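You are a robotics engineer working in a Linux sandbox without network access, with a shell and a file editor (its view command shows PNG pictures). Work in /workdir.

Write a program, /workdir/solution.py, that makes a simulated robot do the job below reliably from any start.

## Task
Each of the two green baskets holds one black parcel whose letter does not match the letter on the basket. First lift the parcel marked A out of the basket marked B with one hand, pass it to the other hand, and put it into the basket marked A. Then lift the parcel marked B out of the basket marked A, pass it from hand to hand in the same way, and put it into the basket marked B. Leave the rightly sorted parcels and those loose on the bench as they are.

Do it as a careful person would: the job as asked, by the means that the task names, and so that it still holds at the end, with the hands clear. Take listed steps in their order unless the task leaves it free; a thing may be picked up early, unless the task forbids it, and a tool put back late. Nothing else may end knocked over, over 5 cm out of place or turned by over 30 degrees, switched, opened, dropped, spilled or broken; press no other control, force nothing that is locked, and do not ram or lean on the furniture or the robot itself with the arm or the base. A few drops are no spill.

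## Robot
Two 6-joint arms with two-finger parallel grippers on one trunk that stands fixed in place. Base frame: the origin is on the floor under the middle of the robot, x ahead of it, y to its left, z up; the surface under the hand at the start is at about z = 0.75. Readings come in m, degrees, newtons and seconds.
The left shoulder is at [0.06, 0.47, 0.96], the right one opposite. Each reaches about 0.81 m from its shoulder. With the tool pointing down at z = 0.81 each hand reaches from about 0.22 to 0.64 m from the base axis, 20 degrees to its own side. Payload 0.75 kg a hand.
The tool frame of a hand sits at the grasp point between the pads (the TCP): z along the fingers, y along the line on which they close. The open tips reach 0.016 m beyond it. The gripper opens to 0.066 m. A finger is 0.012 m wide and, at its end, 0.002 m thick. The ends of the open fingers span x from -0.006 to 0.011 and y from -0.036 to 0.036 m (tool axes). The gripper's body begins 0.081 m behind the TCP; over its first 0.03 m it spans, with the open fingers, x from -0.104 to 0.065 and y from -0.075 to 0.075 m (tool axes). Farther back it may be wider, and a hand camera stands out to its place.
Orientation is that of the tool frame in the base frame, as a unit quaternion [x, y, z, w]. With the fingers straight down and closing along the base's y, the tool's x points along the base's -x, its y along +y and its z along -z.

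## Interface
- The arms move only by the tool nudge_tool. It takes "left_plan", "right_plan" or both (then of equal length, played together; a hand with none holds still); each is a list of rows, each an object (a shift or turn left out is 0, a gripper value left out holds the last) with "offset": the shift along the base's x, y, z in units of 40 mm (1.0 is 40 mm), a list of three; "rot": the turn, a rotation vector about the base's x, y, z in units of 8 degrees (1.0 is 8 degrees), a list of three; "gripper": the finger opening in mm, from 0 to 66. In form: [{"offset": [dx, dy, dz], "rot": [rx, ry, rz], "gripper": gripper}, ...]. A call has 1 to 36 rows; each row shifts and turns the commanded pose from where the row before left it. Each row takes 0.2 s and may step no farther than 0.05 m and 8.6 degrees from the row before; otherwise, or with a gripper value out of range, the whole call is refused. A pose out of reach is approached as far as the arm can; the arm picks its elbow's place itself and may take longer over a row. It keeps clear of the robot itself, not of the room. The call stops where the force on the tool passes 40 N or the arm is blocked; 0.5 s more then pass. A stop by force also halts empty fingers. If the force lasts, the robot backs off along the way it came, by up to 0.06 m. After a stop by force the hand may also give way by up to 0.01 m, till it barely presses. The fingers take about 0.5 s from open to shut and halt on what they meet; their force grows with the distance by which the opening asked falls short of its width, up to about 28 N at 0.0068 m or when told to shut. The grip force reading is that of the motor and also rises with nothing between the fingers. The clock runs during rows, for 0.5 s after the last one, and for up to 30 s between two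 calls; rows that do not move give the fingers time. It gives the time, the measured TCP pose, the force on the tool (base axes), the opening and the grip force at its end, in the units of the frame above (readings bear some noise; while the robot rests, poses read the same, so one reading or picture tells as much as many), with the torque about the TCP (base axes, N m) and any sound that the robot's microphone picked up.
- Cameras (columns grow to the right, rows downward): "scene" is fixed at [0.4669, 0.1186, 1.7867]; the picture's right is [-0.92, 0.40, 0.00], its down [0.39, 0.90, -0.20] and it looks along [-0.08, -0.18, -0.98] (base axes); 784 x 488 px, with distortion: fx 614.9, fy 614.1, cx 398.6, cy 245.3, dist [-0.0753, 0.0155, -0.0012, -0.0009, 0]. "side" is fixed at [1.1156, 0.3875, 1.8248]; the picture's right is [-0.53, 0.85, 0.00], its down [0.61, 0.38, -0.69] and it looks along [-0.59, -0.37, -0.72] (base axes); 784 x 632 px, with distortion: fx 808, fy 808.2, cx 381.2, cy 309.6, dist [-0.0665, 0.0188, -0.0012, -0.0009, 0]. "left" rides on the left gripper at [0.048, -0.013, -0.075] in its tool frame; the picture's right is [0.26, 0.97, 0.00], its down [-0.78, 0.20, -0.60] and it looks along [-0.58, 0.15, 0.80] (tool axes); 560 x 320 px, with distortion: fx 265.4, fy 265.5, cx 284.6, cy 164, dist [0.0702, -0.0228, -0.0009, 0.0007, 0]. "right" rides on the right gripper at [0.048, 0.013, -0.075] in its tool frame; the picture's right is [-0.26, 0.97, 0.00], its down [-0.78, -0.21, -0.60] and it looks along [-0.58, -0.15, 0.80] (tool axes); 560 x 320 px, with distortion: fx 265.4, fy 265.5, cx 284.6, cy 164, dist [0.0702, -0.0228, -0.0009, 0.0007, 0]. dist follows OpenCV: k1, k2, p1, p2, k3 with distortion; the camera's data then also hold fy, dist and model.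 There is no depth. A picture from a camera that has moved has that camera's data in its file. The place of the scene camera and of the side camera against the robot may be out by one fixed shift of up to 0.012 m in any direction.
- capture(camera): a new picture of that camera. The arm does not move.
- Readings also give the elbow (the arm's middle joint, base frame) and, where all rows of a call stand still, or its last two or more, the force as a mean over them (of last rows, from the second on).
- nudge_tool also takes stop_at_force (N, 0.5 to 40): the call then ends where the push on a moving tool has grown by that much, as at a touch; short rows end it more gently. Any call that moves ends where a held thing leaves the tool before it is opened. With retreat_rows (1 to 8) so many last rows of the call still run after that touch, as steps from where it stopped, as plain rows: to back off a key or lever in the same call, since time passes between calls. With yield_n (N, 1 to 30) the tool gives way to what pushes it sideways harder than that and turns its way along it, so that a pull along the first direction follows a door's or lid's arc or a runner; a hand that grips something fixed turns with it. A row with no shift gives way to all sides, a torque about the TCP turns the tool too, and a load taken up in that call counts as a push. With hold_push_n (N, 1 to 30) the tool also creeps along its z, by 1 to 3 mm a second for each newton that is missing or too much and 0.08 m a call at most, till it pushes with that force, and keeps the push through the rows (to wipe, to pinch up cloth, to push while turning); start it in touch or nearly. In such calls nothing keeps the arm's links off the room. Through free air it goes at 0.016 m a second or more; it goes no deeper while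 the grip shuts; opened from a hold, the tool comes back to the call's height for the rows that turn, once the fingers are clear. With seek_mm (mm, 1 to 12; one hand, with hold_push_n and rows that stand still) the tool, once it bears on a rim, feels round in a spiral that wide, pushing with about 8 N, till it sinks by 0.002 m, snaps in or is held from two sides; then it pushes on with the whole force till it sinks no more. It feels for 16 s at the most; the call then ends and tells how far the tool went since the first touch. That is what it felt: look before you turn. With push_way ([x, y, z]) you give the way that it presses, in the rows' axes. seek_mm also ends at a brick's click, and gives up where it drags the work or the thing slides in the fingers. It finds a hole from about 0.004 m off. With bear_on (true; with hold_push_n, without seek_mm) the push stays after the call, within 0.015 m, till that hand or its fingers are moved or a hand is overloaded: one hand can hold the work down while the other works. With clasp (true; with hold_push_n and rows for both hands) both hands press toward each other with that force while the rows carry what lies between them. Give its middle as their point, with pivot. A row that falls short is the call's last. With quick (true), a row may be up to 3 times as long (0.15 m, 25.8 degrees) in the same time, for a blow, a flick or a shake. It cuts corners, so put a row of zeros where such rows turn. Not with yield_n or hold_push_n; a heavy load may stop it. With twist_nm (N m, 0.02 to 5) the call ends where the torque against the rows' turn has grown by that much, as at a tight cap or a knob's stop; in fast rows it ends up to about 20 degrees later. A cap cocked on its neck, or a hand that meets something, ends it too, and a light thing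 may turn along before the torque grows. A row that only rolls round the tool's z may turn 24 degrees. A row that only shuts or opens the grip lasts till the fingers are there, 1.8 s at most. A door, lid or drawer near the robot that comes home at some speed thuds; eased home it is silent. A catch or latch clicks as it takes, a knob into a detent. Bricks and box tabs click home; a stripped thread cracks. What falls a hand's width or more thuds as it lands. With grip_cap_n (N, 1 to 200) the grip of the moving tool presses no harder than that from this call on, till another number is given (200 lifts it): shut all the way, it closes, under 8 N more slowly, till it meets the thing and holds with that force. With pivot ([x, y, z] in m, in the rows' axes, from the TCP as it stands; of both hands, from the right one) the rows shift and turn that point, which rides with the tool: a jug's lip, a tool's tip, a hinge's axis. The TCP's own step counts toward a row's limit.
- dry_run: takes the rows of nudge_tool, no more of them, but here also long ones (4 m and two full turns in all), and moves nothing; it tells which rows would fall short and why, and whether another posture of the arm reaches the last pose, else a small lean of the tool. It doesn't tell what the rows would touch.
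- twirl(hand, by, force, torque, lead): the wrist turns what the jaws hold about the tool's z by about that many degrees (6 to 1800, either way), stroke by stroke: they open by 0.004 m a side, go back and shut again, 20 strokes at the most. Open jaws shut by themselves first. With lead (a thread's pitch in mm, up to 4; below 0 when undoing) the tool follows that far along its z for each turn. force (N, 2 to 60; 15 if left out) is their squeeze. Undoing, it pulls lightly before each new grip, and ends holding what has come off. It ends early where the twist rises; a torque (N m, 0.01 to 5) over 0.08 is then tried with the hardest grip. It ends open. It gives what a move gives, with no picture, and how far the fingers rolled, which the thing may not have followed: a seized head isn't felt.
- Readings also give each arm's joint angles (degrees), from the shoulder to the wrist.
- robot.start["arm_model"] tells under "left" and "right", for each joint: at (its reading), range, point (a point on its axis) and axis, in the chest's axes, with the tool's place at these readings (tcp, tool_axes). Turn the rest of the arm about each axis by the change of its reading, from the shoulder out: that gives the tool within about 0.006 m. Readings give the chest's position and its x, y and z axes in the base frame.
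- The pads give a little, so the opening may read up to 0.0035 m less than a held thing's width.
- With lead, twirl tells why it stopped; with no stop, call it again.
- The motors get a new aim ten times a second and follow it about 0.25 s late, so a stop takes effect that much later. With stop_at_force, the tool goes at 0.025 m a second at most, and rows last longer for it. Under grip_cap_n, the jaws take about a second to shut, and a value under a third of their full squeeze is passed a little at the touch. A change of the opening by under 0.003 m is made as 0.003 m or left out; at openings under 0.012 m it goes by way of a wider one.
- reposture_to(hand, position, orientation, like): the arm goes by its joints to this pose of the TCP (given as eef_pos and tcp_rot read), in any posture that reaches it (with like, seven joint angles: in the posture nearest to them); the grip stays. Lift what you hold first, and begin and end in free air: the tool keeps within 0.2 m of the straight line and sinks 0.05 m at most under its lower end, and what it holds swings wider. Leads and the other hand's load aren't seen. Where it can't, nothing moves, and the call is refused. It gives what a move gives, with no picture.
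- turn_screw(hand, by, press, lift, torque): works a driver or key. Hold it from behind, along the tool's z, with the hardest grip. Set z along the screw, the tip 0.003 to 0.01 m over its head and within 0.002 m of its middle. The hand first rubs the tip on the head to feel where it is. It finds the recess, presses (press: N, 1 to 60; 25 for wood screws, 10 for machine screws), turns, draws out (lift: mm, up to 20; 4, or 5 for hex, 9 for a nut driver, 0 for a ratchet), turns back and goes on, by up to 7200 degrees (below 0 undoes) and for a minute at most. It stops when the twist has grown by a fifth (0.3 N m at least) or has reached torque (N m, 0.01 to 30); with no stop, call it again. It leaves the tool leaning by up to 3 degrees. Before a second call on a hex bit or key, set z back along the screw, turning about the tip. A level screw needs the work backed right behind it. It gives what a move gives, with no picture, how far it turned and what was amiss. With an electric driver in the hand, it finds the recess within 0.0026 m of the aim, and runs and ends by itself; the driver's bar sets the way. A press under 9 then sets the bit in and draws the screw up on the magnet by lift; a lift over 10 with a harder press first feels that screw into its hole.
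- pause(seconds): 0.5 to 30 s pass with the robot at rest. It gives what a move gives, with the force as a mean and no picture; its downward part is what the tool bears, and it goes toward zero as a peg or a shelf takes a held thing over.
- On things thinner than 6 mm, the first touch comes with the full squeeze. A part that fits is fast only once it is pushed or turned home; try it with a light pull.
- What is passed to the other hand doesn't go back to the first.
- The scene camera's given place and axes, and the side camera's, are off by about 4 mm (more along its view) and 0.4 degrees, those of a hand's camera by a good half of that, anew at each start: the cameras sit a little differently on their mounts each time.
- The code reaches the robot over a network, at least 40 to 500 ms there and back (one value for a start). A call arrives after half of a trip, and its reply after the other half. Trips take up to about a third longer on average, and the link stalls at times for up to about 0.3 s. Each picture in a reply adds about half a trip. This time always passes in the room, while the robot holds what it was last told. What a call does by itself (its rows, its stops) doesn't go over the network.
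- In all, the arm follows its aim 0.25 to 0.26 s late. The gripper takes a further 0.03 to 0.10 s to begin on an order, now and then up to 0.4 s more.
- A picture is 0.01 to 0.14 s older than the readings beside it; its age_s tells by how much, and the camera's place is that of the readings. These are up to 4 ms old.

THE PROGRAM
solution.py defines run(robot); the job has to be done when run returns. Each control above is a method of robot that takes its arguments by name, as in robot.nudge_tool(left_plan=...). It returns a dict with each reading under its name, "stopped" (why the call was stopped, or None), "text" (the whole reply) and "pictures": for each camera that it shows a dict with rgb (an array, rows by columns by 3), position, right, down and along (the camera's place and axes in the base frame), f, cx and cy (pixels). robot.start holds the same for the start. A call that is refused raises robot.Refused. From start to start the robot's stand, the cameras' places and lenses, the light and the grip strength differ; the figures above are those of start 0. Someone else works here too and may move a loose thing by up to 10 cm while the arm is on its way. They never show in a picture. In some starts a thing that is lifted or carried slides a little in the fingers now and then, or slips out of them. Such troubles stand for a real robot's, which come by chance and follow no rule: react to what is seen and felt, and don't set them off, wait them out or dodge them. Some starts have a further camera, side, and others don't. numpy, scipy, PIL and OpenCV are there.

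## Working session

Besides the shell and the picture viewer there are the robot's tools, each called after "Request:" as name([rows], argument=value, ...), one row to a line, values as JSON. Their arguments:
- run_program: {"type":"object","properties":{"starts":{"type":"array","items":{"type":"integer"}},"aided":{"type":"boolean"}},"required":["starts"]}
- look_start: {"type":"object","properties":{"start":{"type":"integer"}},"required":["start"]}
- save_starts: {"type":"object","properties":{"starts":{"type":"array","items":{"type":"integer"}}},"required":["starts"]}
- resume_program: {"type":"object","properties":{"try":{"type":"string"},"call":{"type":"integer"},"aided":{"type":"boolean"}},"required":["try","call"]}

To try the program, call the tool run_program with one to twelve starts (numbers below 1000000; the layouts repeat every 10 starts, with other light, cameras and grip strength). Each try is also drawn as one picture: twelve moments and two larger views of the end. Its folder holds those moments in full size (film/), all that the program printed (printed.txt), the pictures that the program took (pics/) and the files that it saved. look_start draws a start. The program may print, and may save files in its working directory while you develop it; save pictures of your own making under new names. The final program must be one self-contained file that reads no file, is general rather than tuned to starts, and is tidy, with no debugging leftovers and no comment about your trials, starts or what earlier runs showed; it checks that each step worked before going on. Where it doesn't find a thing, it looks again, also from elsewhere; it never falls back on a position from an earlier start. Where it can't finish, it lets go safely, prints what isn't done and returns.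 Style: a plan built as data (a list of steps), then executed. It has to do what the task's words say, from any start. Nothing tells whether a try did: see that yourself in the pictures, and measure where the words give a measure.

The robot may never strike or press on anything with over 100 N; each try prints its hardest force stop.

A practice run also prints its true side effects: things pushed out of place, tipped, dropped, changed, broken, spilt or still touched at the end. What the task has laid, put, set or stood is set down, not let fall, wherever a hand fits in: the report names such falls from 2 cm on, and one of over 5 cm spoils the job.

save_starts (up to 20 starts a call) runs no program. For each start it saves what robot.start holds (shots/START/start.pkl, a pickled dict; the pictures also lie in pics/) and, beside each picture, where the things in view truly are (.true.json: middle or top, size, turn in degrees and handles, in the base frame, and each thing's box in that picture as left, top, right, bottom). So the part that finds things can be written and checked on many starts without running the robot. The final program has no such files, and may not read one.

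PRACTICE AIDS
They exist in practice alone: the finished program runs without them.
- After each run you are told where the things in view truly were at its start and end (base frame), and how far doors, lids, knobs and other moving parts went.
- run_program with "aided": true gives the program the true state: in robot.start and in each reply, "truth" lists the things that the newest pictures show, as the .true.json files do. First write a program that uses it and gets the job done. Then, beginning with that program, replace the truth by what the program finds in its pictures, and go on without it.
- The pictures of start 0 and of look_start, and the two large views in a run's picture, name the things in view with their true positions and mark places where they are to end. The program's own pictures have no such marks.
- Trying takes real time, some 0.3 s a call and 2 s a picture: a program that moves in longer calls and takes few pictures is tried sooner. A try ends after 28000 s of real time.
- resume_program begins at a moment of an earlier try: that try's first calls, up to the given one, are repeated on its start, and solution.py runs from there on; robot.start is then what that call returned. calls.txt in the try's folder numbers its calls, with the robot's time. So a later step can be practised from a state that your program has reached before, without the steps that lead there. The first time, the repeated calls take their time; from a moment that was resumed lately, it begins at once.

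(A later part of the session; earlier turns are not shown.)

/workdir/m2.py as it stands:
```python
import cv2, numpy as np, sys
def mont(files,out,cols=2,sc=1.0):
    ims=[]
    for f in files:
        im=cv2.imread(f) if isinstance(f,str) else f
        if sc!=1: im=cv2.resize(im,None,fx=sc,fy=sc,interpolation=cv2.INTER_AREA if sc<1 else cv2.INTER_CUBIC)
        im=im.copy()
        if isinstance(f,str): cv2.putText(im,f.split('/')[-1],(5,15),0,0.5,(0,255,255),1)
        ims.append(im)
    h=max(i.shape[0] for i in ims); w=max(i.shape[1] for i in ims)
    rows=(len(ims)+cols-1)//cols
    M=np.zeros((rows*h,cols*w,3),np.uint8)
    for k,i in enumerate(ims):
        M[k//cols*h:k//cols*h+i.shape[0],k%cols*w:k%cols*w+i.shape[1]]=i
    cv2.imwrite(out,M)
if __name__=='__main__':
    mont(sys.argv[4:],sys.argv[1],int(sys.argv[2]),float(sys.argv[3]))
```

View /workdir/view/a.png

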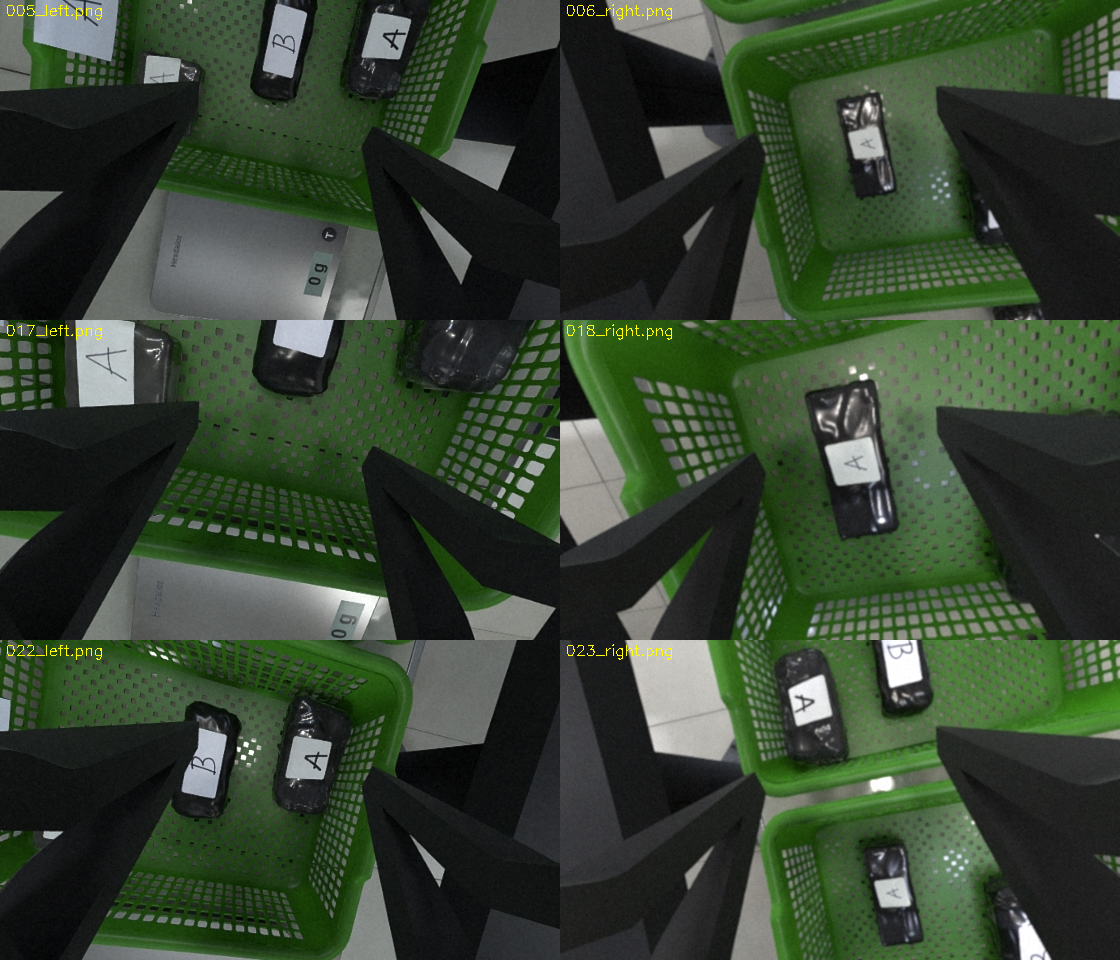

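View /workdir/view/b.png

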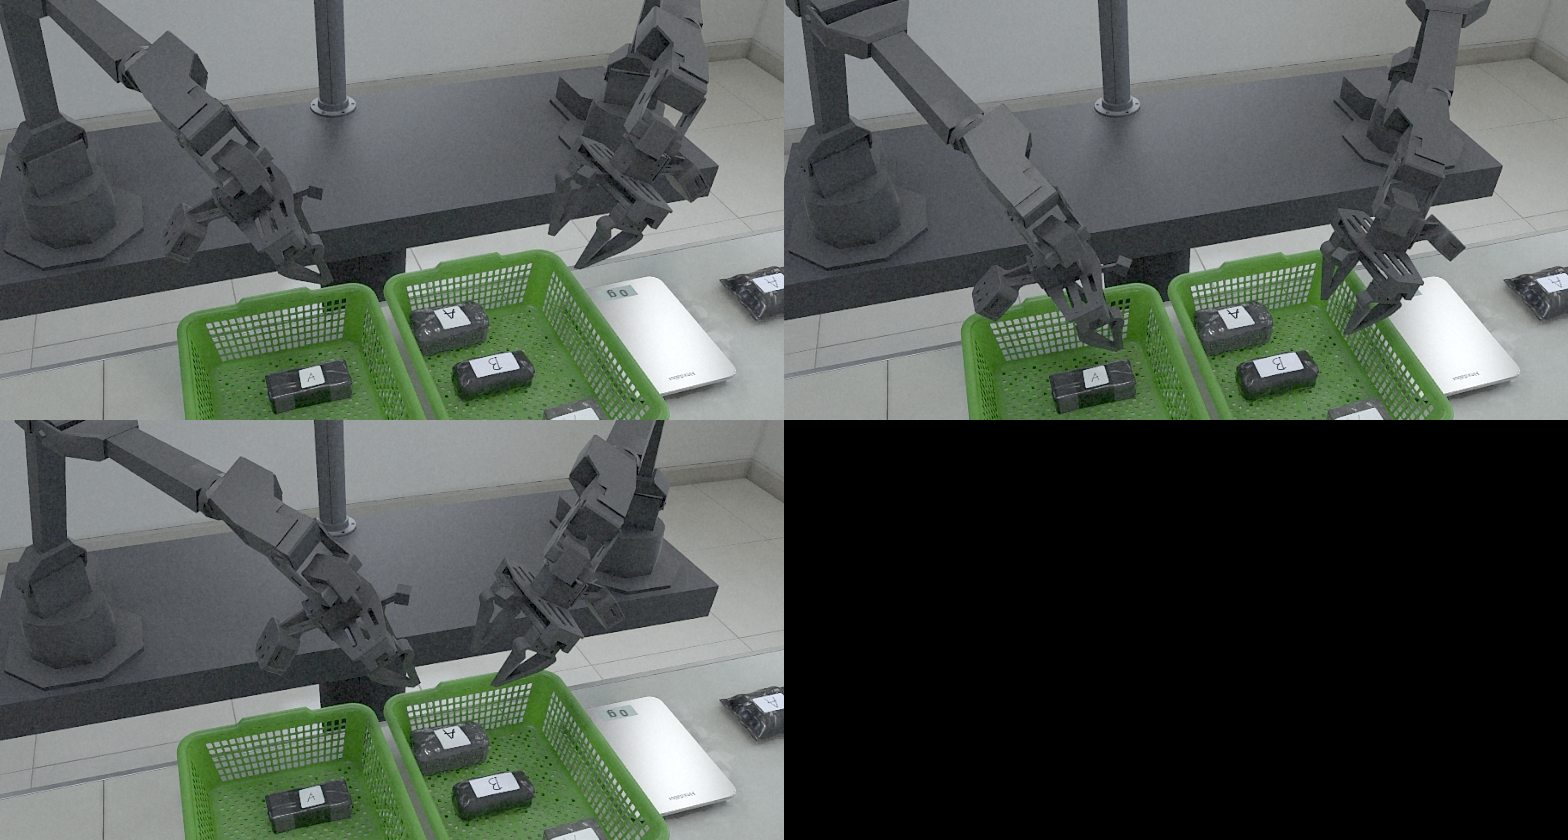

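```bash
cd /workdir; python3 - <<'E'
import pickle, json, numpy as np
L=pickle.load(open('runs/003_start7/log.pkl','rb'))
print(L[0]['truth'][:2]); print(L[4]['truth'][:2]); print({k:v for k,v in L[4]['pictures']['left'].items() if k!='rgb'})
print(open('shots/0/pics/000_left.true.json').read())
E
```

```text
[{'name': '11 by 5 by 3 cm boxed parcel', 'centre': [0.42, -0.18, 0.77], 'size': [0.109, 0.047, 0.033], 'yaw': -90.0, 'tilt': 0, 'foot_top_z': [0.754, 0.787]}, {'name': 'basket', 'centre': [0.48, 0.08, 0.799], 'size': [0.269, 0.342, 0.099], 'yaw': -90.0, 'tilt': 0, 'foot_top_z': [0.75, 0.849]}]
[{'name': '11 by 5 by 3 cm boxed parcel', 'centre': [0.42, -0.18, 0.77], 'size': [0.109, 0.047, 0.033], 'yaw': -90.0, 'tilt': 0, 'foot_top_z': [0.754, 0.787]}, {'name': 'basket', 'centre': [0.48, 0.08, 0.799], 'size': [0.269, 0.342, 0.099], 'yaw': -90.0, 'tilt': 0, 'foot_top_z': [0.75, 0.849]}]
{'position': array([0.4799, 0.1348, 1.0752]), 'right': array([-0.9679, -0.2243,  0.1132]), 'down': array([-0.2076,  0.9677,  0.1431]), 'along': array([-0.1417,  0.1151, -0.9832]), 'f': 265.4, 'cx': 284.6, 'cy': 164.0, 'fy': 265.5, 'dist': array([ 0.0702, -0.0228, -0.0009,  0.0007,  0.    ]), 'model': 'radial', 'age_s': 0.048}
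{"time_s": 0.0, "things": [{"name": "11 by 5 by 3 cm boxed parcel", "centre": [0.42, -0.13, 0.77], "size": [0.109, 0.047, 0.033], "yaw": -90.0, "tilt": 0, "foot_top_z": [0.754, 0.787], "box": [-14, -6, 90, 67]}, {"name": "basket", "centre": [0.48, 0.13, 0.799], "size": [0.269, 0.342, 0.099], "yaw": -90.0, "tilt": 0, "foot_top_z": [0.75, 0.849], "box": [118, -4, 407, 256]}, {"name": "11 by 5 by 4 cm bundled parcel", "centre": [0.47, 0.11, 0.775], "size": [0.109, 0.05, 0.042], "yaw": -90.0, "tilt": 0, "foot_top_z": [0.754, 0.796], "box": [193, 96, 277, 150]}, {"name": "basket", "centre": [0.48, -0.151, 0.8], "size": [0.269, 0.342, 0.1], "yaw": -90.0, "tilt": 0, "foot_top_z": [0.75, 0.85], "box": [-14, -6, 122, 223]}, {"name": "11 by 7 by 5 cm bundled parcel", "centre": [0.371, 0.081, 0.778], "size": [0.113, 0.066, 0.048], "yaw": -91.0, "tilt": 0, "foot_top_z": [0.754, 0.802], "box": [169, -2, 279, 84]}, {"name": "parcel scale tare button", "centre": [0.364, 0.305, 0.769], "handles": [[0.364, 0.305, 0.771]], "moves": "slides", "axis": [0.0, 0.0, -1.0], "now": -0.0, "shut_open": [0.0, 0.002], "box": [395, 81, 408, 95]}, {"name": "13 by 7 by 5 cm bundled parcel", "centre": [0.55, -0.192, 0.778], "size": [0.131, 0.071, 0.048], "yaw": -92.0, "tilt": 0, "foot_top_z": [0.754, 0.802]}, {"name": "8 by 6 by 3 cm boxed parcel", "centre": [0.575, 0.185, 0.767], "size": [0.076, 0.061, 0.027], "yaw": -90.0, "tilt": 0, "foot_top_z": [0.754, 0.781], "box": [245, 166, 298, 207]}, {"name": "parcel scale", "centre": [0.45, 0.36, 0.759], "size": [0.17, 0.22, 0.018], "yaw": -90.0, "tilt": 0, "foot_top_z": [0.75, 0.768], "box": [327, 66, 497, 203]}, {"name": "13 by 6 by 4 cm bundled parcel", "centre": [0.576, -0.391, 0.772], "size": [0.127, 0.056, 0.044], "yaw": -62.0, "tilt": 0, "foot_top_z":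 [0.75, 0.794]}]}
```

```bash
cd /workdir; cat > geo.py <<'E'
import numpy as np, cv2, pickle, json, glob
from scipy.spatial.transform import Rotation as Rot
class Cam:
    def __init__(s,p):
        s.rgb=p['rgb']; s.p=np.array(p['position'],float)
        M=np.array([p['right'],p['down'],p['along']],float).T
        u,_,vt=np.linalg.svd(M); s.R=u@vt
        s.f=np.array([p['f'],p.get('fy',p['f'])]); s.c=np.array([p['cx'],p['cy']]); s.d=np.array(p.get('dist',[0]*5),float)
    def proj(s,P):
        q=(np.asarray(P,float)-s.p)@s.R
        x=q[...,0]/q[...,2]; y=q[...,1]/q[...,2]; r2=x*x+y*y
        k1,k2,p1,p2,k3=s.d; g=1+k1*r2+k2*r2*r2+k3*r2**3
        return np.stack([x*g+2*p1*x*y+p2*(r2+2*x*x),y*g+p1*(r2+2*y*y)+2*p2*x*y],-1)*s.f+s.c
    def ray(s,uv):
        K=np.array([[s.f[0],0,s.c[0]],[0,s.f[1],s.c[1]],[0,0,1]])
        n=cv2.undistortPoints(np.asarray(uv,float).reshape(-1,1,2),K,s.d).reshape(-1,2)
        return np.c_[n,np.ones(len(n))]@s.R.T
    def at(s,uv,z):
        d=s.ray(uv); return s.p+d*((z-s.p[2])/d[:,2])[:,None]
    def ortho(s,x0,x1,y0,y1,z,res):
        X,Y=np.meshgrid(np.arange(x0,x1,res),np.arange(y1,y0,-res))
        uv=s.proj(np.stack([X,Y,np.full_like(X,z)],-1)).astype(np.float32)
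        return cv2.remap(s.rgb,uv[...,0],uv[...,1],cv2.INTER_CUBIC)
def load(s): return pickle.load(open(f'shots/{s}/start.pkl','rb'))
def truth(s):
    seen={}
    for f in glob.glob(f'shots/{s}/pics/*.true.json'):
        for t in json.load(open(f))['things']: seen[(t['name'],tuple(t['centre']))]=t
    return list(seen.values())
E
python3 - <<'E'
from geo import *
from m2 import mont
c=Cam(load(16)['pictures']['scene'])
ims=[]
for z in (0.85,0.754):
    im=c.ortho(0.28,0.68,-0.31,0.29,z,0.0006)[:,:,::-1].copy()
    im=(255*(im/255.)**0.7).astype(np.uint8)
    for x in np.arange(0.3,0.68,0.05): cv2.line(im,(int((x-0.28)/0.0006),0),(int((x-0.28)/0.0006),12),(0,0,255),1)
    for y in np.arange(-0.3,0.29,0.05): cv2.line(im,(0,int((0.29-y)/0.0006)),(12,int((0.29-y)/0.0006)),(0,0,255),1)
    for cy in (0.13,-0.151):
        cv2.rectangle(im,(int((0.48-0.171-0.28)/0.0006),int((0.29-cy-0.1345)/0.0006)),(int((0.48+0.171-0.28)/0.0006),int((0.29-cy+0.1345)/0.0006)),(255,0,255),1)
    ims.append(im)
mont(ims,'view/a.png',2,1)
E
```

```text
(no output)
```

View /workdir/view/a.png

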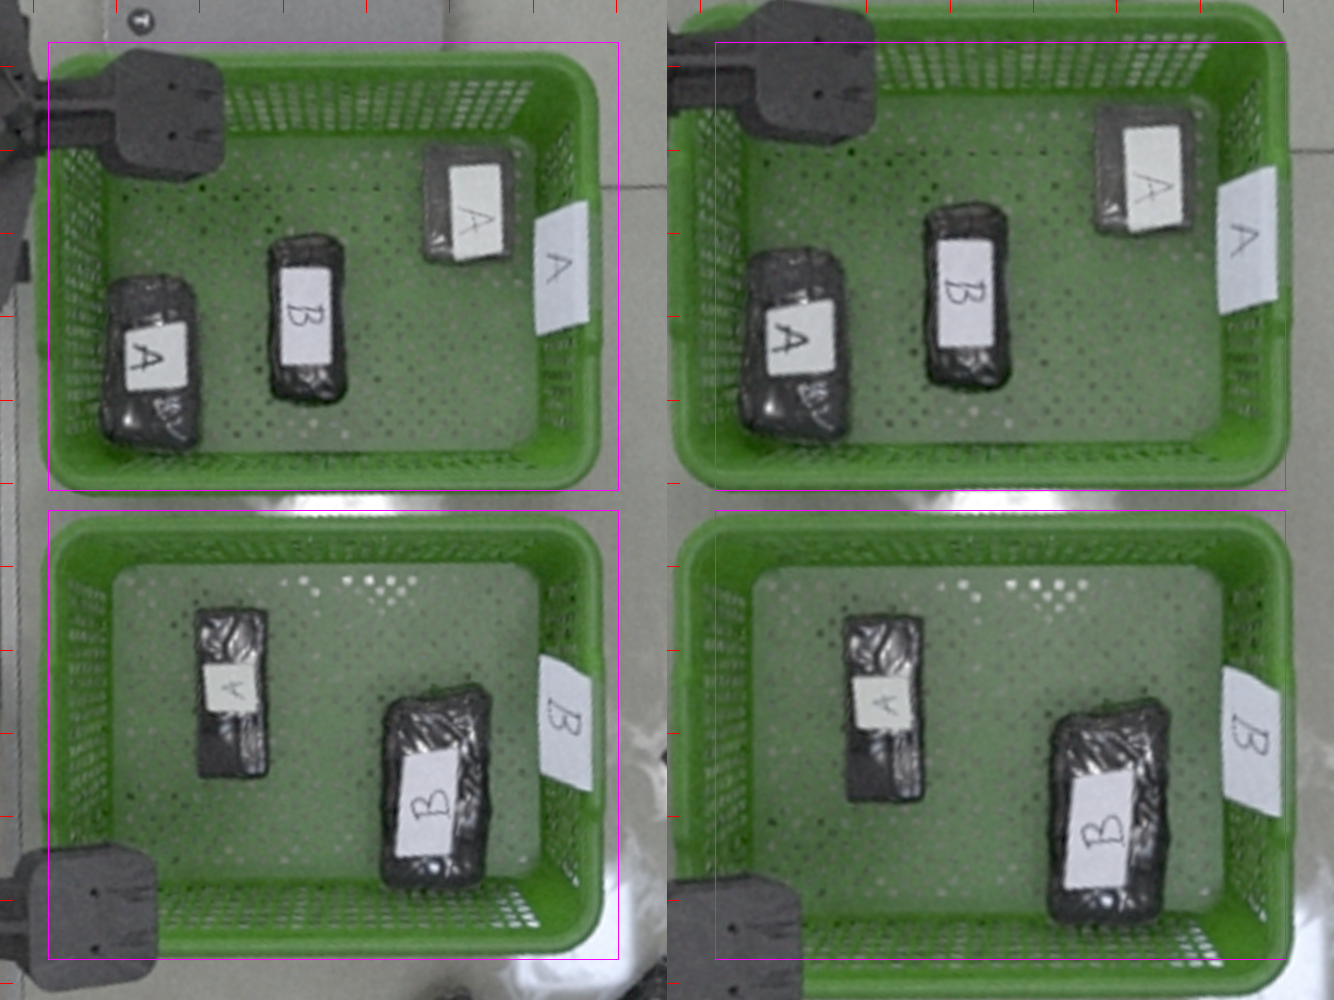

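```bash
cd /workdir; cat > solution.py <<'E'
import numpy as np, pickle, os, sys, time
from scipy.spatial.transform import Rotation as Rot
LOG=[]
def pose(r,h): return np.array(r[h+'_eef_pos']), Rot.from_quat(r[h+'_tcp_rot'])
def rows(p0,R0,p1,R1,n=None,grip=None):
    d=p1-p0; rv=(R1*R0.inv()).as_rotvec(degrees=True)
    if n is None: n=int(max(2,np.ceil(np.linalg.norm(d)/0.02),np.ceil(np.linalg.norm(rv)/7)))
    out=[dict(offset=list(d/n/0.04),rot=list(rv/n/8)) for _ in range(n)]
    return out
def tool(h,tilt,yaw=0,flip=False):
    s=1 if h=='right' else -1
    x=np.array([0,s*(-1 if flip else 1),0.]); z=np.array([0,0,-1.]); R=Rot.from_matrix(np.c_[x,np.cross(z,x),z])
    return Rot.from_euler('z',yaw,degrees=True)*Rot.from_euler('x',s*tilt,degrees=True)*R
def run(robot):
    r=robot.start
    cmd={h:pose(r,h) for h in ('left','right')}
    LOG.append(dict(r=r,cmd=dict(cmd),tag='start'))
    b=np.mean([t['centre'] for t in r['truth'] if t['name']=='basket'],0); o=np.array([b[0]-0.48,b[1]+0.01,0])
    def go(tl,tr,tag,pics=()):
        nonlocal r
        n=max(len(rows(*cmd['left'],*tl)),len(rows(*cmd['right'],*tr)))
        r=robot.nudge_tool(left_plan=rows(*cmd['left'],*tl,n=n),right_plan=rows(*cmd['right'],*tr,n=n))
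        cmd['left'],cmd['right']=tl,tr
        if r['stopped']: print(tag,r['stopped'])
        for c in pics: r['pictures'].update(robot.capture(camera=c)['pictures'])
        LOG.append(dict(r=r,cmd=dict(cmd),tag=tag))
    rng=np.random.default_rng(0)
    L0=np.array([0.46,0.15,0.95])+o; R0=np.array([0.42,-0.165,0.95])+o
    go((L0,tool('left',0)),(R0,tool('right',0)),'a',('left','right','scene'))
    for z in (0.90,0.86,0.83):
        go((L0*[1,1,0]+[0,0,z],tool('left',0)),(R0*[1,1,0]+[0,0,z],tool('right',0)),'a',('left','right'))
    go((L0,tool('left',0)),(R0,tool('right',0)),'a',('left','right'))
    for k in range(30):
        s=0.04 if k<12 else 0.012
        go((L0+rng.uniform(-s,s,3),tool('left',rng.uniform(0,s*200),rng.uniform(-s,s)*100)),(R0+rng.uniform(-s,s,3),tool('right',rng.uniform(0,s*200),rng.uniform(-s,s)*100)),'r',('left','right') if k<6 else ())
    go((L0,tool('left',0,90)),(R0,tool('right',0,-90)),'a')
    L0=L0+[0,0.03,0]; R0=R0+[0,-0.03,0]
    go((L0,tool('left',0,0,True) if 0 else tool('left',0,-90)),(R0,tool('right',0,90)),'a') if 0 else None
    pickle.dump(LOG,open('log.pkl','wb'))
E
sed -i "s/    go((L0,tool('left',0,90)),(R0,tool('right',0,-90)),'a')/    go((L0,tool('left',0,-90)),(R0,tool('right',0,90)),'a',('left','right'))\n    L1=L0+[0,0.03,0]; R1=R0+[0,-0.03,0]\n    go((L1,tool('left',20,0,True)),(R1,tool('right',20,0,True)),'f',('left','right'))\n    go((L1,tool('left',45,0,True)),(R1,tool('right',45,0,True)),'f',('left','right','side','scene'))/" solution.py; tail -12 solution.py
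```

```text
        go((L0*[1,1,0]+[0,0,z],tool('left',0)),(R0*[1,1,0]+[0,0,z],tool('right',0)),'a',('left','right'))
    go((L0,tool('left',0)),(R0,tool('right',0)),'a',('left','right'))
    for k in range(30):
        s=0.04 if k<12 else 0.012
        go((L0+rng.uniform(-s,s,3),tool('left',rng.uniform(0,s*200),rng.uniform(-s,s)*100)),(R0+rng.uniform(-s,s,3),tool('right',rng.uniform(0,s*200),rng.uniform(-s,s)*100)),'r',('left','right') if k<6 else ())
    go((L0,tool('left',0,-90)),(R0,tool('right',0,90)),'a',('left','right'))
    L1=L0+[0,0.03,0]; R1=R0+[0,-0.03,0]
    go((L1,tool('left',20,0,True)),(R1,tool('right',20,0,True)),'f',('left','right'))
    go((L1,tool('left',45,0,True)),(R1,tool('right',45,0,True)),'f',('left','right','side','scene'))
    L0=L0+[0,0.03,0]; R0=R0+[0,-0.03,0]
    go((L0,tool('left',0,0,True) if 0 else tool('left',0,-90)),(R0,tool('right',0,90)),'a') if 0 else None
    pickle.dump(LOG,open('log.pkl','wb'))
```

Request:
run_program(starts=[7,5,6], aided=true)

```text
start 7: the program ran to its end; ended at 62 s after 69 calls; force stops 0; side effects: none; picture: runs/004_start7/film.png
truly, at the start (base frame, m): 11 by 5 by 3 cm boxed parcel middle [0.42, -0.18, 0.77], turned -90.0 degrees; basket middle [0.48, 0.08, 0.799], turned -90.0 degrees; 11 by 5 by 4 cm bundled parcel middle [0.47, 0.06, 0.775], turned -90.0 degrees; basket middle [0.48, -0.201, 0.8], turned -90.0 degrees; 11 by 7 by 5 cm bundled parcel middle [0.371, 0.031, 0.778], turned -91.0 degrees; parcel scale tare button middle [0.364, 0.255, 0.769], slid to -0.0 (shut 0.0, open 0.002); parcel scale middle [0.45, 0.31, 0.759], turned -90.0 degrees; 8 by 6 by 3 cm boxed parcel middle [0.575, 0.135, 0.767], turned -90.0 degrees; 13 by 7 by 5 cm bundled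 parcel middle [0.55, -0.242, 0.778], turned -92.0 degrees
truly, at the end (base frame, m): 11 by 5 by 3 cm boxed parcel middle [0.42, -0.18, 0.77], turned -90.0 degrees; basket middle [0.48, 0.08, 0.799], turned -90.0 degrees; 11 by 5 by 4 cm bundled parcel middle [0.47, 0.06, 0.775], turned -90.0 degrees; basket middle [0.48, -0.201, 0.8], turned -90.0 degrees; 11 by 7 by 5 cm bundled parcel middle [0.371, 0.031, 0.778], turned -91.0 degrees; 8 by 6 by 3 cm boxed parcel middle [0.575, 0.135, 0.767], turned -90.0 degrees; parcel scale tare button middle [0.364, 0.255, 0.769], slid to -0.0 (shut 0.0, open 0.002); 13 by 7 by 5 cm bundled parcel middle [0.55, -0.242, 0.778], turned -92.0 degrees; parcel scale middle [0.45, 0.31, 0.759], turned -90.0 degrees; 13 by 6 by 4 cm bundled parcel middle [0.576, -0.441, 0.772], turned -62.0 degrees; 11 by 7 by 3 cm soft parcel middle [0.682, -0.414, 0.763], turned -133.0 degrees; 8 by 6 by 2 cm boxed parcel middle [0.742, -0.234, 0.761], turned -56.0 degrees; unsealed soft mailer middle [0.42, 0.568, 0.765], turned -90.0 degrees; 10 by 8 by 4 cm soft parcel middle [0.65, -0.593, 0.768], turned -55.0 degrees; 9 by 7 by 4 cm soft parcel middle [0.731, -0.53, 0.783], turned -23.0 degrees
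truly, parts that move: parcel scale tare button slides from 0 (shut) to 2 (open) mm: -0 at the start, -0 to -0 on the way, -0 at the end; label printer print key slides from 0 (shut) to 2 (open) mm: -0 at the start, -0 to -0 on the way, -0 at the end

start 5: the program ran to its end; ended at 55 s after 69 calls; force stops 0; side effects: none; picture: runs/004_start5/film.png
truly, at the start (base frame, m): 11 by 5 by 3 cm boxed parcel middle [0.37, -0.13, 0.77], turned -90.0 degrees; basket middle [0.43, 0.13, 0.799], turned -90.0 degrees; 11 by 5 by 4 cm bundled parcel middle [0.42, 0.11, 0.775], turned -90.0 degrees; basket middle [0.43, -0.151, 0.8], turned -90.0 degrees; 11 by 7 by 5 cm bundled parcel middle [0.321, 0.081, 0.778], turned -91.0 degrees; parcel scale tare button middle [0.314, 0.305, 0.769], slid to -0.0 (shut 0.0, open 0.002); 8 by 6 by 3 cm boxed parcel middle [0.525, 0.185, 0.767], turned -90.0 degrees; parcel scale middle [0.4, 0.36, 0.759], turned -90.0 degrees; 13 by 7 by 5 cm bundled parcel middle [0.5, -0.192, 0.778], turned -92.0 degrees
truly, at the end (base frame, m): 11 by 5 by 3 cm boxed parcel middle [0.37, -0.13, 0.77], turned -90.0 degrees; basket middle [0.43, 0.13, 0.799], turned -90.0 degrees; 11 by 5 by 4 cm bundled parcel middle [0.42, 0.11, 0.775], turned -90.0 degrees; basket middle [0.43, -0.151, 0.8], turned -90.0 degrees; 13 by 7 by 5 cm bundled parcel middle [0.5, -0.192, 0.778], turned -92.0 degrees; 8 by 6 by 3 cm boxed parcel middle [0.525, 0.185, 0.767], turned -90.0 degrees; 11 by 7 by 5 cm bundled parcel middle [0.321, 0.081, 0.778], turned -91.0 degrees; parcel scale tare button middle [0.314, 0.305, 0.769], slid to -0.0 (shut 0.0, open 0.002); parcel scale middle [0.4, 0.36, 0.759], turned -90.0 degrees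; 13 by 6 by 4 cm bundled parcel middle [0.526, -0.391, 0.772], turned -62.0 degrees; 11 by 7 by 3 cm soft parcel middle [0.632, -0.364, 0.763], turned -133.0 degrees; 8 by 6 by 2 cm boxed parcel middle [0.692, -0.184, 0.761], turned -56.0 degrees
truly, parts that move: parcel scale tare button slides from 0 (shut) to 2 (open) mm: -0 at the start, -0 to -0 on the way, -0 at the end

start 6: the program ran to its end; ended at 65 s after 69 calls; force stops 0; side effects: none; picture: runs/004_start6/film.png
truly, at the start (base frame, m): 11 by 5 by 3 cm boxed parcel middle [0.42, -0.13, 0.77], turned -90.0 degrees; basket middle [0.48, 0.13, 0.799], turned -90.0 degrees; 11 by 5 by 4 cm bundled parcel middle [0.47, 0.11, 0.775], turned -90.0 degrees; basket middle [0.48, -0.151, 0.8], turned -90.0 degrees; 11 by 7 by 5 cm bundled parcel middle [0.371, 0.081, 0.778], turned -91.0 degrees; parcel scale tare button middle [0.364, 0.305, 0.769], slid to -0.0 (shut 0.0, open 0.002); 13 by 7 by 5 cm bundled parcel middle [0.55, -0.192, 0.778], turned -92.0 degrees; 8 by 6 by 3 cm boxed parcel middle [0.575, 0.185, 0.767], turned -90.0 degrees; parcel scale middle [0.45, 0.36, 0.759], turned -90.0 degrees; 13 by 6 by 4 cm bundled parcel middle [0.576, -0.391, 0.772], turned -62.0 degrees
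truly, at the end (base frame, m): 11 by 5 by 3 cm boxed parcel middle [0.42, -0.13, 0.77], turned -90.0 degrees; basket middle [0.48, 0.13, 0.799], turned -90.0 degrees; 11 by 5 by 4 cm bundled parcel middle [0.47, 0.11, 0.775], turned -90.0 degrees; basket middle [0.48, -0.151, 0.8], turned -90.0 degrees; 8 by 6 by 3 cm boxed parcel middle [0.575, 0.185, 0.767], turned -90.0 degrees; 13 by 7 by 5 cm bundled parcel middle [0.55, -0.192, 0.778], turned -92.0 degrees; 11 by 7 by 5 cm bundled parcel middle [0.371, 0.081, 0.778], turned -91.0 degrees; parcel scale middle [0.45, 0.36, 0.759], turned -90.0 degrees; 13 by 6 by 4 cm bundled parcel middle [0.576, -0.391, 0.772], turned -62.0 degrees; 11 by 7 by 3 cm soft parcel middle [0.682, -0.364, 0.763], turned -133.0 degrees; 8 by 6 by 2 cm boxed parcel middle [0.742, -0.184, 0.761], turned -56.0 degrees
truly, parts that move: parcel scale tare button slides from 0 (shut) to 2 (open) mm: -0 at the start, -0 to -0 on the way, -0 at the end; label printer print key slides from 0 (shut) to 2 (open) mm: -0 at the start, -0 to -0 on the way, -0 at the end
```

```bash
cd /workdir; cat > kin.py <<'E'
import numpy as np
from scipy.spatial.transform import Rotation as Rot
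class Kin:
    def __init__(s,start,h):
        m=start['arm_model'][h]; C=np.array(start['chest axes'],float).T; o=np.array(start['chest position'],float)
        s.idx=[i for i,r in enumerate(m['range']) if r[1]>r[0]]
        s.q0=np.radians(np.array(m['at'])[s.idx]); s.pt=np.array(m['point'])[s.idx]@C.T+o
        ax=np.array(m['axis'])[s.idx]@C.T; s.ax=ax/np.linalg.norm(ax,axis=1)[:,None]
        s.p0=C@m['tcp']+o; s.R0=Rot.from_matrix(C@np.array(m['tool_axes']).T).as_matrix()
    def fk(s,q):
        R=np.eye(3); t=np.zeros(3); A=[];P=[]
        for a,p,d in zip(s.ax,s.pt,q-s.q0):
            A.append(R@a); P.append(R@p+t)
            Q=Rot.from_rotvec(a*d).as_matrix(); t=t+R@(p-Q@p); R=R@Q
        p=R@s.p0+t; A=np.array(A); P=np.array(P)
        return p,R@s.R0,np.vstack([np.cross(A,p-P).T,A.T])
    def ik(s,p,R,q):
        q=q.copy()
        for _ in range(50):
            pp,RR,J=s.fk(q); e=np.r_[p-pp,Rot.from_matrix(R@RR.T).as_rotvec()]
            q+=np.linalg.solve(J.T@J+1e-6*np.eye(6),J.T@e)
            if np.abs(e).max()<1e-6: break
        return q
E
python3 - <<'E'
import pickle, numpy as np
from kin import *
np.set_printoptions(precision=2,suppress=True,linewidth=200)
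for run in ('004_start7','004_start5'):
  L=pickle.load(open(f'runs/{run}/log.pkl','rb'))
  for h in ('left','right'):
    k=Kin(L[0]['r'],h); prev=None
    print(run,h); D=[]
    for i,e in enumerate(L):
        r=e['r']; q=np.radians(np.array(r[h+'_joint angles'])[k.idx])
        qm=k.ik(np.array(r[h+'_eef_pos']),Rot.from_quat(r[h+'_tcp_rot']).as_matrix(),q)
        qc=k.ik(e['cmd'][h][0],e['cmd'][h][1].as_matrix(),q)
        if prev is not None:
            D.append(np.degrees(np.r_[qc-prev[0],q-prev[1],qc-q]))
            if run.endswith('7') and h=='left' and (i<12 or i>26): print(e['tag'],np.degrees(qc-prev[0]),np.degrees(q-prev[1]),np.degrees(qc-q),(np.array(r[h+'_eef_pos'])-e['cmd'][h][0])*1000)
        prev=qc,q
    D=np.array(D)
    for j in range(6):
        up=D[:,6+j]>0.5; dn=D[:,6+j]<-0.5
        print('  j',j,'up',D[up,12+j].mean().round(2),D[up,12+j].std().round(2),'down',D[dn,12+j].mean().round(2),D[dn,12+j].std().round(2))
E
```

```text
004_start7 left
a [-17.53  26.42 -22.23  -0.02  -4.92  72.58] [-16.8  26.  -21.9  -1.2  -4.1  72.5] [-0.71  0.4  -0.24  1.23 -0.89  0.06] [-3.8  1.   2.3]
a [-0.    0.8   8.11  0.   -8.91 -0.01] [-0.2  1.   7.   0.1 -8.3  0.3] [-0.51  0.2   0.87  1.13 -1.5  -0.25] [-1.1  0.5  7.1]
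a [-0.    1.94  4.19  0.   -6.13 -0.  ] [-0.1  1.7  4.8  0.  -6.5  0.1] [-0.41  0.44  0.26  1.13 -1.12 -0.35] [-1.4  0.8  5.9]
a [-0.    2.03  2.11  0.   -4.15 -0.  ] [ 0.   1.8  2.4  0.  -4.3  0. ] [-0.41  0.67 -0.03  1.13 -0.97 -0.35] [-1.1  1.6  6.6]
a [  0.    -4.77 -14.41  -0.    19.18   0.01] [ -0.1  -1.9 -13.7   0.   18.7   0.1] [-0.31 -2.2  -0.74  1.13 -0.49 -0.44] [ -2.8   4.1 -24.3]
r [ 0.58  6.9  -5.77  0.09 -1.23  3.09] [ 0.5  4.3 -6.   0.  -0.9  2.9] [-0.23  0.4  -0.51  1.22 -0.81 -0.25] [-1.86  3.82  1.22]
r [  0.52  18.07 -46.87   0.11  28.71  -0.06] [  0.4  10.5 -26.4   0.   15.7   0. ] [ -0.11   7.96 -20.98   1.33  12.19  -0.31] [ -9.07  14.28 -32.29]
r [  2.67 -30.47  60.02   3.3  -33.17   1.52] [  2.7 -23.3  49.5   3.  -27.8   1.6] [ -0.13   0.79 -10.46   1.64   6.82  -0.4 ] [ -8.67  15.86 -47.95]
r [-5.7   6.82 -4.02  0.88 -2.77 -6.67] [-5.7  3.8 -1.8  1.3 -3.8 -7. ] [ -0.13   3.81 -12.67   1.22   7.85  -0.06] [-14.58  16.79 -29.71]
r [ 1.88  1.5  -9.93 -2.37 10.4   1.36] [ 1.4  0.  -7.  -2.   8.7  1.2] [  0.35   5.31 -15.61   0.85   9.56   0.1 ] [ -9.72  17.65 -31.44]
r [ -0.11  10.44 -23.71  -1.65  14.77  -0.58] [  0.1   7.6 -18.1  -1.8  12.   -0.2] [  0.14   8.16 -21.22   1.    12.33  -0.28] [-10.77  15.75 -31.62]
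r [-0.47 -2.67  7.64  0.96 -5.81 -1.74] [-0.3  0.   4.7  1.  -4.5 -1.7] [ -0.12   1.05 -11.08   1.33   7.44  -0.71] [-11.75  15.89 -47.91]
r [ -0.35   6.76 -12.43  -1.17   6.72   1.6 ] [-0.4  2.8 -8.5 -0.8  4.8  1. ] [ -0.07   5.01 -15.01   0.95   9.36  -0.11] [-12.07  14.84 -30.07]
r [-0.74 -4.41  6.15  1.31 -2.87 -2.59] [-0.7 -1.1  3.8  0.8 -1.6 -2.2] [ -0.11   1.7  -12.66   1.46   8.09  -0.5 ] [-12.26  15.95 -50.48]
r [ 0.17 -4.74  7.13 -0.58 -1.93  1.86] [ 0.  -3.8  5.3 -0.2 -1.1  1.3] [  0.05   0.76 -10.83   1.08   7.25   0.05] [-10.69  15.69 -49.02]
r [ 0.66  3.67 -7.43  0.53  3.27 -0.05] [ 0.6 -0.3 -3.6  0.3  1.2  0.4] [  0.11   4.74 -14.67   1.31   9.33  -0.4 ] [-11.16  18.19 -32.56]
r [-0.35  3.61 -5.7  -0.97  3.01 -0.66] [-0.1  3.  -4.5 -0.7  2.5 -0.6] [ -0.13   5.34 -15.87   1.04   9.83  -0.46] [-13.48  14.77 -31.92]
r [-1.21 -4.17 10.63  0.85 -7.23 -0.19] [-1.2  0.1  6.2  0.5 -4.9 -0.1] [ -0.14   1.08 -11.44   1.39   7.5   -0.55] [-12.87  15.65 -49.53]
r [ 0.75 -0.45 -2.76 -0.42  3.56  0.92] [ 0.5 -0.7 -1.4 -0.2  3.   0.5] [  0.1    1.33 -12.8    1.17   8.06  -0.14] [-12.19  17.52 -54.43]
r [ 1.48  2.93 -3.31 -0.09  0.45  0.43] [ 1.4 -0.1 -2.  -0.1  0.   0.6] [  0.19   4.36 -14.11   1.18   8.51  -0.31] [-11.69  18.63 -33.23]
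a [ -0.69  -0.87   1.46  -0.75   0.17 -90.53] [ -0.9   0.1   1.5   0.6  -1.4 -90.8] [  0.4    3.4  -14.14  -0.17  10.08  -0.03] [-10.9  14.2 -42.1]
f [  -8.57  -14.87   28.1    17.74  -23.81 -103.88] [  -9.2  -10.3   21.2   19.5  -18.5 -106.9] [ 1.02 -1.17 -7.24 -1.93  4.77  2.99] [-10.8  14.4 -46.9]
f [ -7.75  -4.13  16.1   32.81 -12.62 -28.73] [ -8.   -2.7  14.2  34.3  -9.1 -32.2] [ 1.27 -2.6  -5.34 -3.42  1.25  6.45] [-12.6  14.2 -46.4]
  j 0 up 0.05 0.15 down 0.03 0.53
  j 1 up 4.2 3.67 down 0.26 1.41
  j 2 up -8.86 4.56 down -13.63 6.99
  j 3 up 0.53 1.61 down 1.02 0.13
  j 4 up 9.27 3.34 down 4.9 3.93
  j 5 up -0.12 0.36 down 0.49 2.14
004_start7 right
  j 0 up 1.65 0.18 down 0.99 0.6
  j 1 up -0.16 0.87 down -2.89 0.57
  j 2 up 2.62 1.44 down 1.65 1.27
  j 3 up 0.81 0.38 down 0.36 0.32
  j 4 up -1.22 0.56 down -1.83 0.88
  j 5 up 2.21 0.91 down 1.64 0.93
004_start5 left
  j 0 up -0.24 0.09 down -0.48 0.36
  j 1 up 0.5 0.19 down -1.82 0.12
  j 2 up 0.76 0.45 down -0.3 0.3
  j 3 up 1.13 0.68 down 0.98 0.13
  j 4 up -0.55 0.21 down -1.24 0.57
  j 5 up -0.5 0.18 down -0.91 0.5
004_start5 right
  j 0 up -0.26 0.16 down -0.48 0.35
  j 1 up 0.73 0.16 down -1.42 0.12
  j 2 up 0.18 0.31 down -0.57 0.23
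  j 3 up 1.11 0.65 down 1.0 0.11
  j 4 up -0.73 0.24 down -1.12 0.44
  j 5 up -0.45 0.16 down -0.87 0.43
```

```bash
cd /workdir; python3 - <<'E'
import pickle, numpy as np
from kin import *
np.set_printoptions(precision=2,suppress=True,linewidth=200)
for run in ('004_start7','004_start5','004_start6'):
  L=pickle.load(open(f'runs/{run}/log.pkl','rb'))
  for h in ('left','right'):
    k=Kin(L[0]['r'],h); prev=None
    print(run,h); D=[]
    for i,e in enumerate(L[:-3]):
        r=e['r']; q=np.radians(np.array(r[h+'_joint angles'])[k.idx])
        qc=k.ik(e['cmd'][h][0],e['cmd'][h][1].as_matrix(),q)
        J=k.fk(q)[2]; tau=J.T@np.r_[r[h+'_force'],r[h+'_wrist_torque']]
        if prev is not None:
            D.append(np.r_[np.degrees(np.r_[qc-prev[0],q-prev[1],qc-q]),tau])
        prev=qc,q
        if run.endswith('7') and h=='right' and 4<i<11: print(D[-1][12:18],(np.array(r[h+'_eef_pos'])-e['cmd'][h][0])*1000, [x for x in r['text'].split('\n') if not x.startswith(('left','right','chest','time'))], [x for x in r if 'allow' not in x and x not in L[0]['r']])
    D=np.array(D)
    for j in range(6):
        up=D[:,6+j]>0.5; dn=D[:,6+j]<-0.5
        a=np.polyfit(D[:,18+j],D[:,12+j],1); res=D[:,12+j]-np.polyval(a,D[:,18+j])
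        print('  j',j,'up',np.median(D[up,12+j]).round(2),'down',np.median(D[dn,12+j]).round(2),'tau up/down',np.median(D[up,18+j]).round(2),np.median(D[dn,18+j]).round(2),'fit',a,res.std().round(2))
E
```

```text
004_start7 left
  j 0 up 0.02 down -0.17 tau up/down -0.09 0.13 fit [-0.01 -0.1 ] 0.21
  j 1 up 4.77 down 0.78 tau up/down 2.49 -0.79 fit [0.54 2.13] 2.56
  j 2 up -10.83 down -14.43 tau up/down -6.38 6.39 fit [ -0.3  -11.46] 6.22
  j 3 up 1.44 down 1.0 tau up/down -0.01 0.02 fit [-0.45  1.22] 0.18
  j 4 up 9.2 down 7.1 tau up/down 3.56 -4.76 fit [0.12 7.13] 4.09
  j 5 up -0.18 down -0.57 tau up/down -0.03 0.01 fit [ 0.51 -0.29] 0.3
004_start7 right
[-0.45 -1.28 -1.28  1.14  0.33 -1.02] [ -3.9  -3.6 -15.7] [] []
[-0.52  0.67 -1.02  1.03 -0.14 -0.96] [-4.82 -2.13 -0.26] [] []
[ 1.58 -2.66  2.63  0.65 -1.83  2.41] [13.55 -7.15 -7.62] [] ['left hand out of reach, approached as far as the arm can']
[ 1.28 -1.41  1.86  0.81 -1.24  2.09] [11.21 -7.38 -2.37] [] []
[ 1.33 -2.98  3.09  0.75 -2.    2.14] [13.58 -5.77 -6.66] [] []
[ 1.27 -1.1   2.4   0.05 -1.63  2.12] [ 9.88 -6.27  3.45] [] []
  j 0 up 1.6 down 1.22 tau up/down -0.26 0.28 fit [-0.44  1.06] 0.71
  j 1 up -0.57 down -2.98 tau up/down 1.32 -0.41 fit [-0.16 -1.69] 1.31
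  j 2 up 3.14 down 2.21 tau up/down -4.93 5.37 fit [-0.11  2.12] 1.24
  j 3 up 0.78 down 0.22 tau up/down -0.02 -0.03 fit [-0.39  0.63] 0.31
  j 4 up -1.44 down -2.0 tau up/down 1.57 -1.15 fit [ 0.07 -1.41] 0.64
  j 5 up 2.48 down 1.95 tau up/down -0.02 0.02 fit [-7.24  1.72] 1.15
004_start5 left
  j 0 up -0.24 down -0.68 tau up/down -0.32 0.49 fit [-0.31 -0.47] 0.15
  j 1 up 0.55 down -1.82 tau up/down 1.52 -0.37 fit [ 0.05 -0.65] 1.03
  j 2 up 0.79 down -0.31 tau up/down -5.38 5.58 fit [-0.11  0.25] 0.29
  j 3 up 1.43 down 0.92 tau up/down 0.03 0.05 fit [-0.06  1.17] 0.2
  j 4 up -0.51 down -1.25 tau up/down 2.94 -2.1 fit [ 0.07 -0.95] 0.36
  j 5 up -0.54 down -1.08 tau up/down -0.04 0.04 fit [-2.95 -0.76] 0.3
004_start5 right
  j 0 up -0.26 down -0.62 tau up/down -0.31 0.23 fit [-0.29 -0.47] 0.15
  j 1 up 0.74 down -1.45 tau up/down 0.96 0.3 fit [-0.23 -0.31] 0.92
  j 2 up 0.22 down -0.65 tau up/down -4.14 4.55 fit [-0.1  -0.15] 0.24
  j 3 up 1.42 down 0.96 tau up/down 0.03 -0.03 fit [-0.46  1.15] 0.22
  j 4 up -0.75 down -1.17 tau up/down 1.0 -0.36 fit [ 0.03 -0.92] 0.3
  j 5 up -0.42 down -0.98 tau up/down -0.03 0.03 fit [-4.43 -0.79] 0.24
004_start6 left
  j 0 up -0.23 down -0.62 tau up/down -0.51 0.09 fit [-0.28 -0.45] 0.19
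  j 1 up 0.51 down -2.0 tau up/down 1.97 -1.09 fit [ 0.09 -0.75] 1.12
  j 2 up 0.58 down -0.12 tau up/down -5.85 5.66 fit [-0.07  0.23] 0.42
  j 3 up 1.49 down 1.17 tau up/down -0.07 -0.02 fit [-0.13  1.31] 0.18
  j 4 up -0.83 down -1.33 tau up/down 3.92 -4.23 fit [ 0.04 -1.04] 0.39
  j 5 up -0.48 down -0.91 tau up/down -0.03 0.02 fit [-3.2  -0.58] 0.3
004_start6 right
  j 0 up -0.27 down -0.62 tau up/down -0.35 0.44 fit [-0.28 -0.48] 0.18
  j 1 up 0.25 down -2.17 tau up/down 1.37 -0.34 fit [-0.09 -0.92] 1.13
  j 2 up 1.12 down 0.34 tau up/down -5.06 5.21 fit [-0.09  0.7 ] 0.37
  j 3 up 1.29 down 1.01 tau up/down 0.02 -0.01 fit [-0.25  1.17] 0.22
  j 4 up -0.84 down -1.3 tau up/down 1.88 -1.24 fit [ 0.04 -1.08] 0.31
  j 5 up -0.37 down -1.02 tau up/down -0.04 0.03 fit [-3.39 -0.77] 0.3
```

```bash
cd /workdir; d=runs/004_start5/pics; ls $d | grep png | tr '\n' ' '; python3 m2.py view/a.png 3 1 $d/002_left.png $d/009_left.png $d/012_left.png $d/003_right.png $d/010_right.png $d/013_right.png $d/063_left.png $d/066_left.png $d/067_right.png
```

```text
000_left.png 000_right.png 000_scene.png 000_side.png 002_left.png 003_right.png 004_scene.png 006_left.png 007_right.png 009_left.png 010_right.png 012_left.png 013_right.png 016_left.png 017_right.png 019_left.png 020_right.png 022_left.png 023_right.png 025_left.png 026_right.png 029_left.png 030_right.png 032_left.png 033_right.png 035_left.png 036_right.png 068_left.png 069_right.png 071_left.png 072_right.png 075_left.png 076_right.png 077_side.png 078_scene.png [ WARN:0@0.042] global loadsave.cpp:275 findDecoder imread_('runs/004_start5/pics/063_left.png'): can't open/read file: check file path/integrity
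Traceback (most recent call last):
  File "/workdir/m2.py", line 17, in <module>
    mont(sys.argv[4:],sys.argv[1],int(sys.argv[2]),float(sys.argv[3]))
    ~~~~^^^^^^^^^^^^^^^^^^^^^^^^^^^^^^^^^^^^^^^^^^^^^^^^^^^^^^^^^^^^^^
  File "/workdir/m2.py", line 7, in mont
    im=im.copy()
       ^^^^^^^
AttributeError: 'NoneType' object has no attribute 'copy'
```

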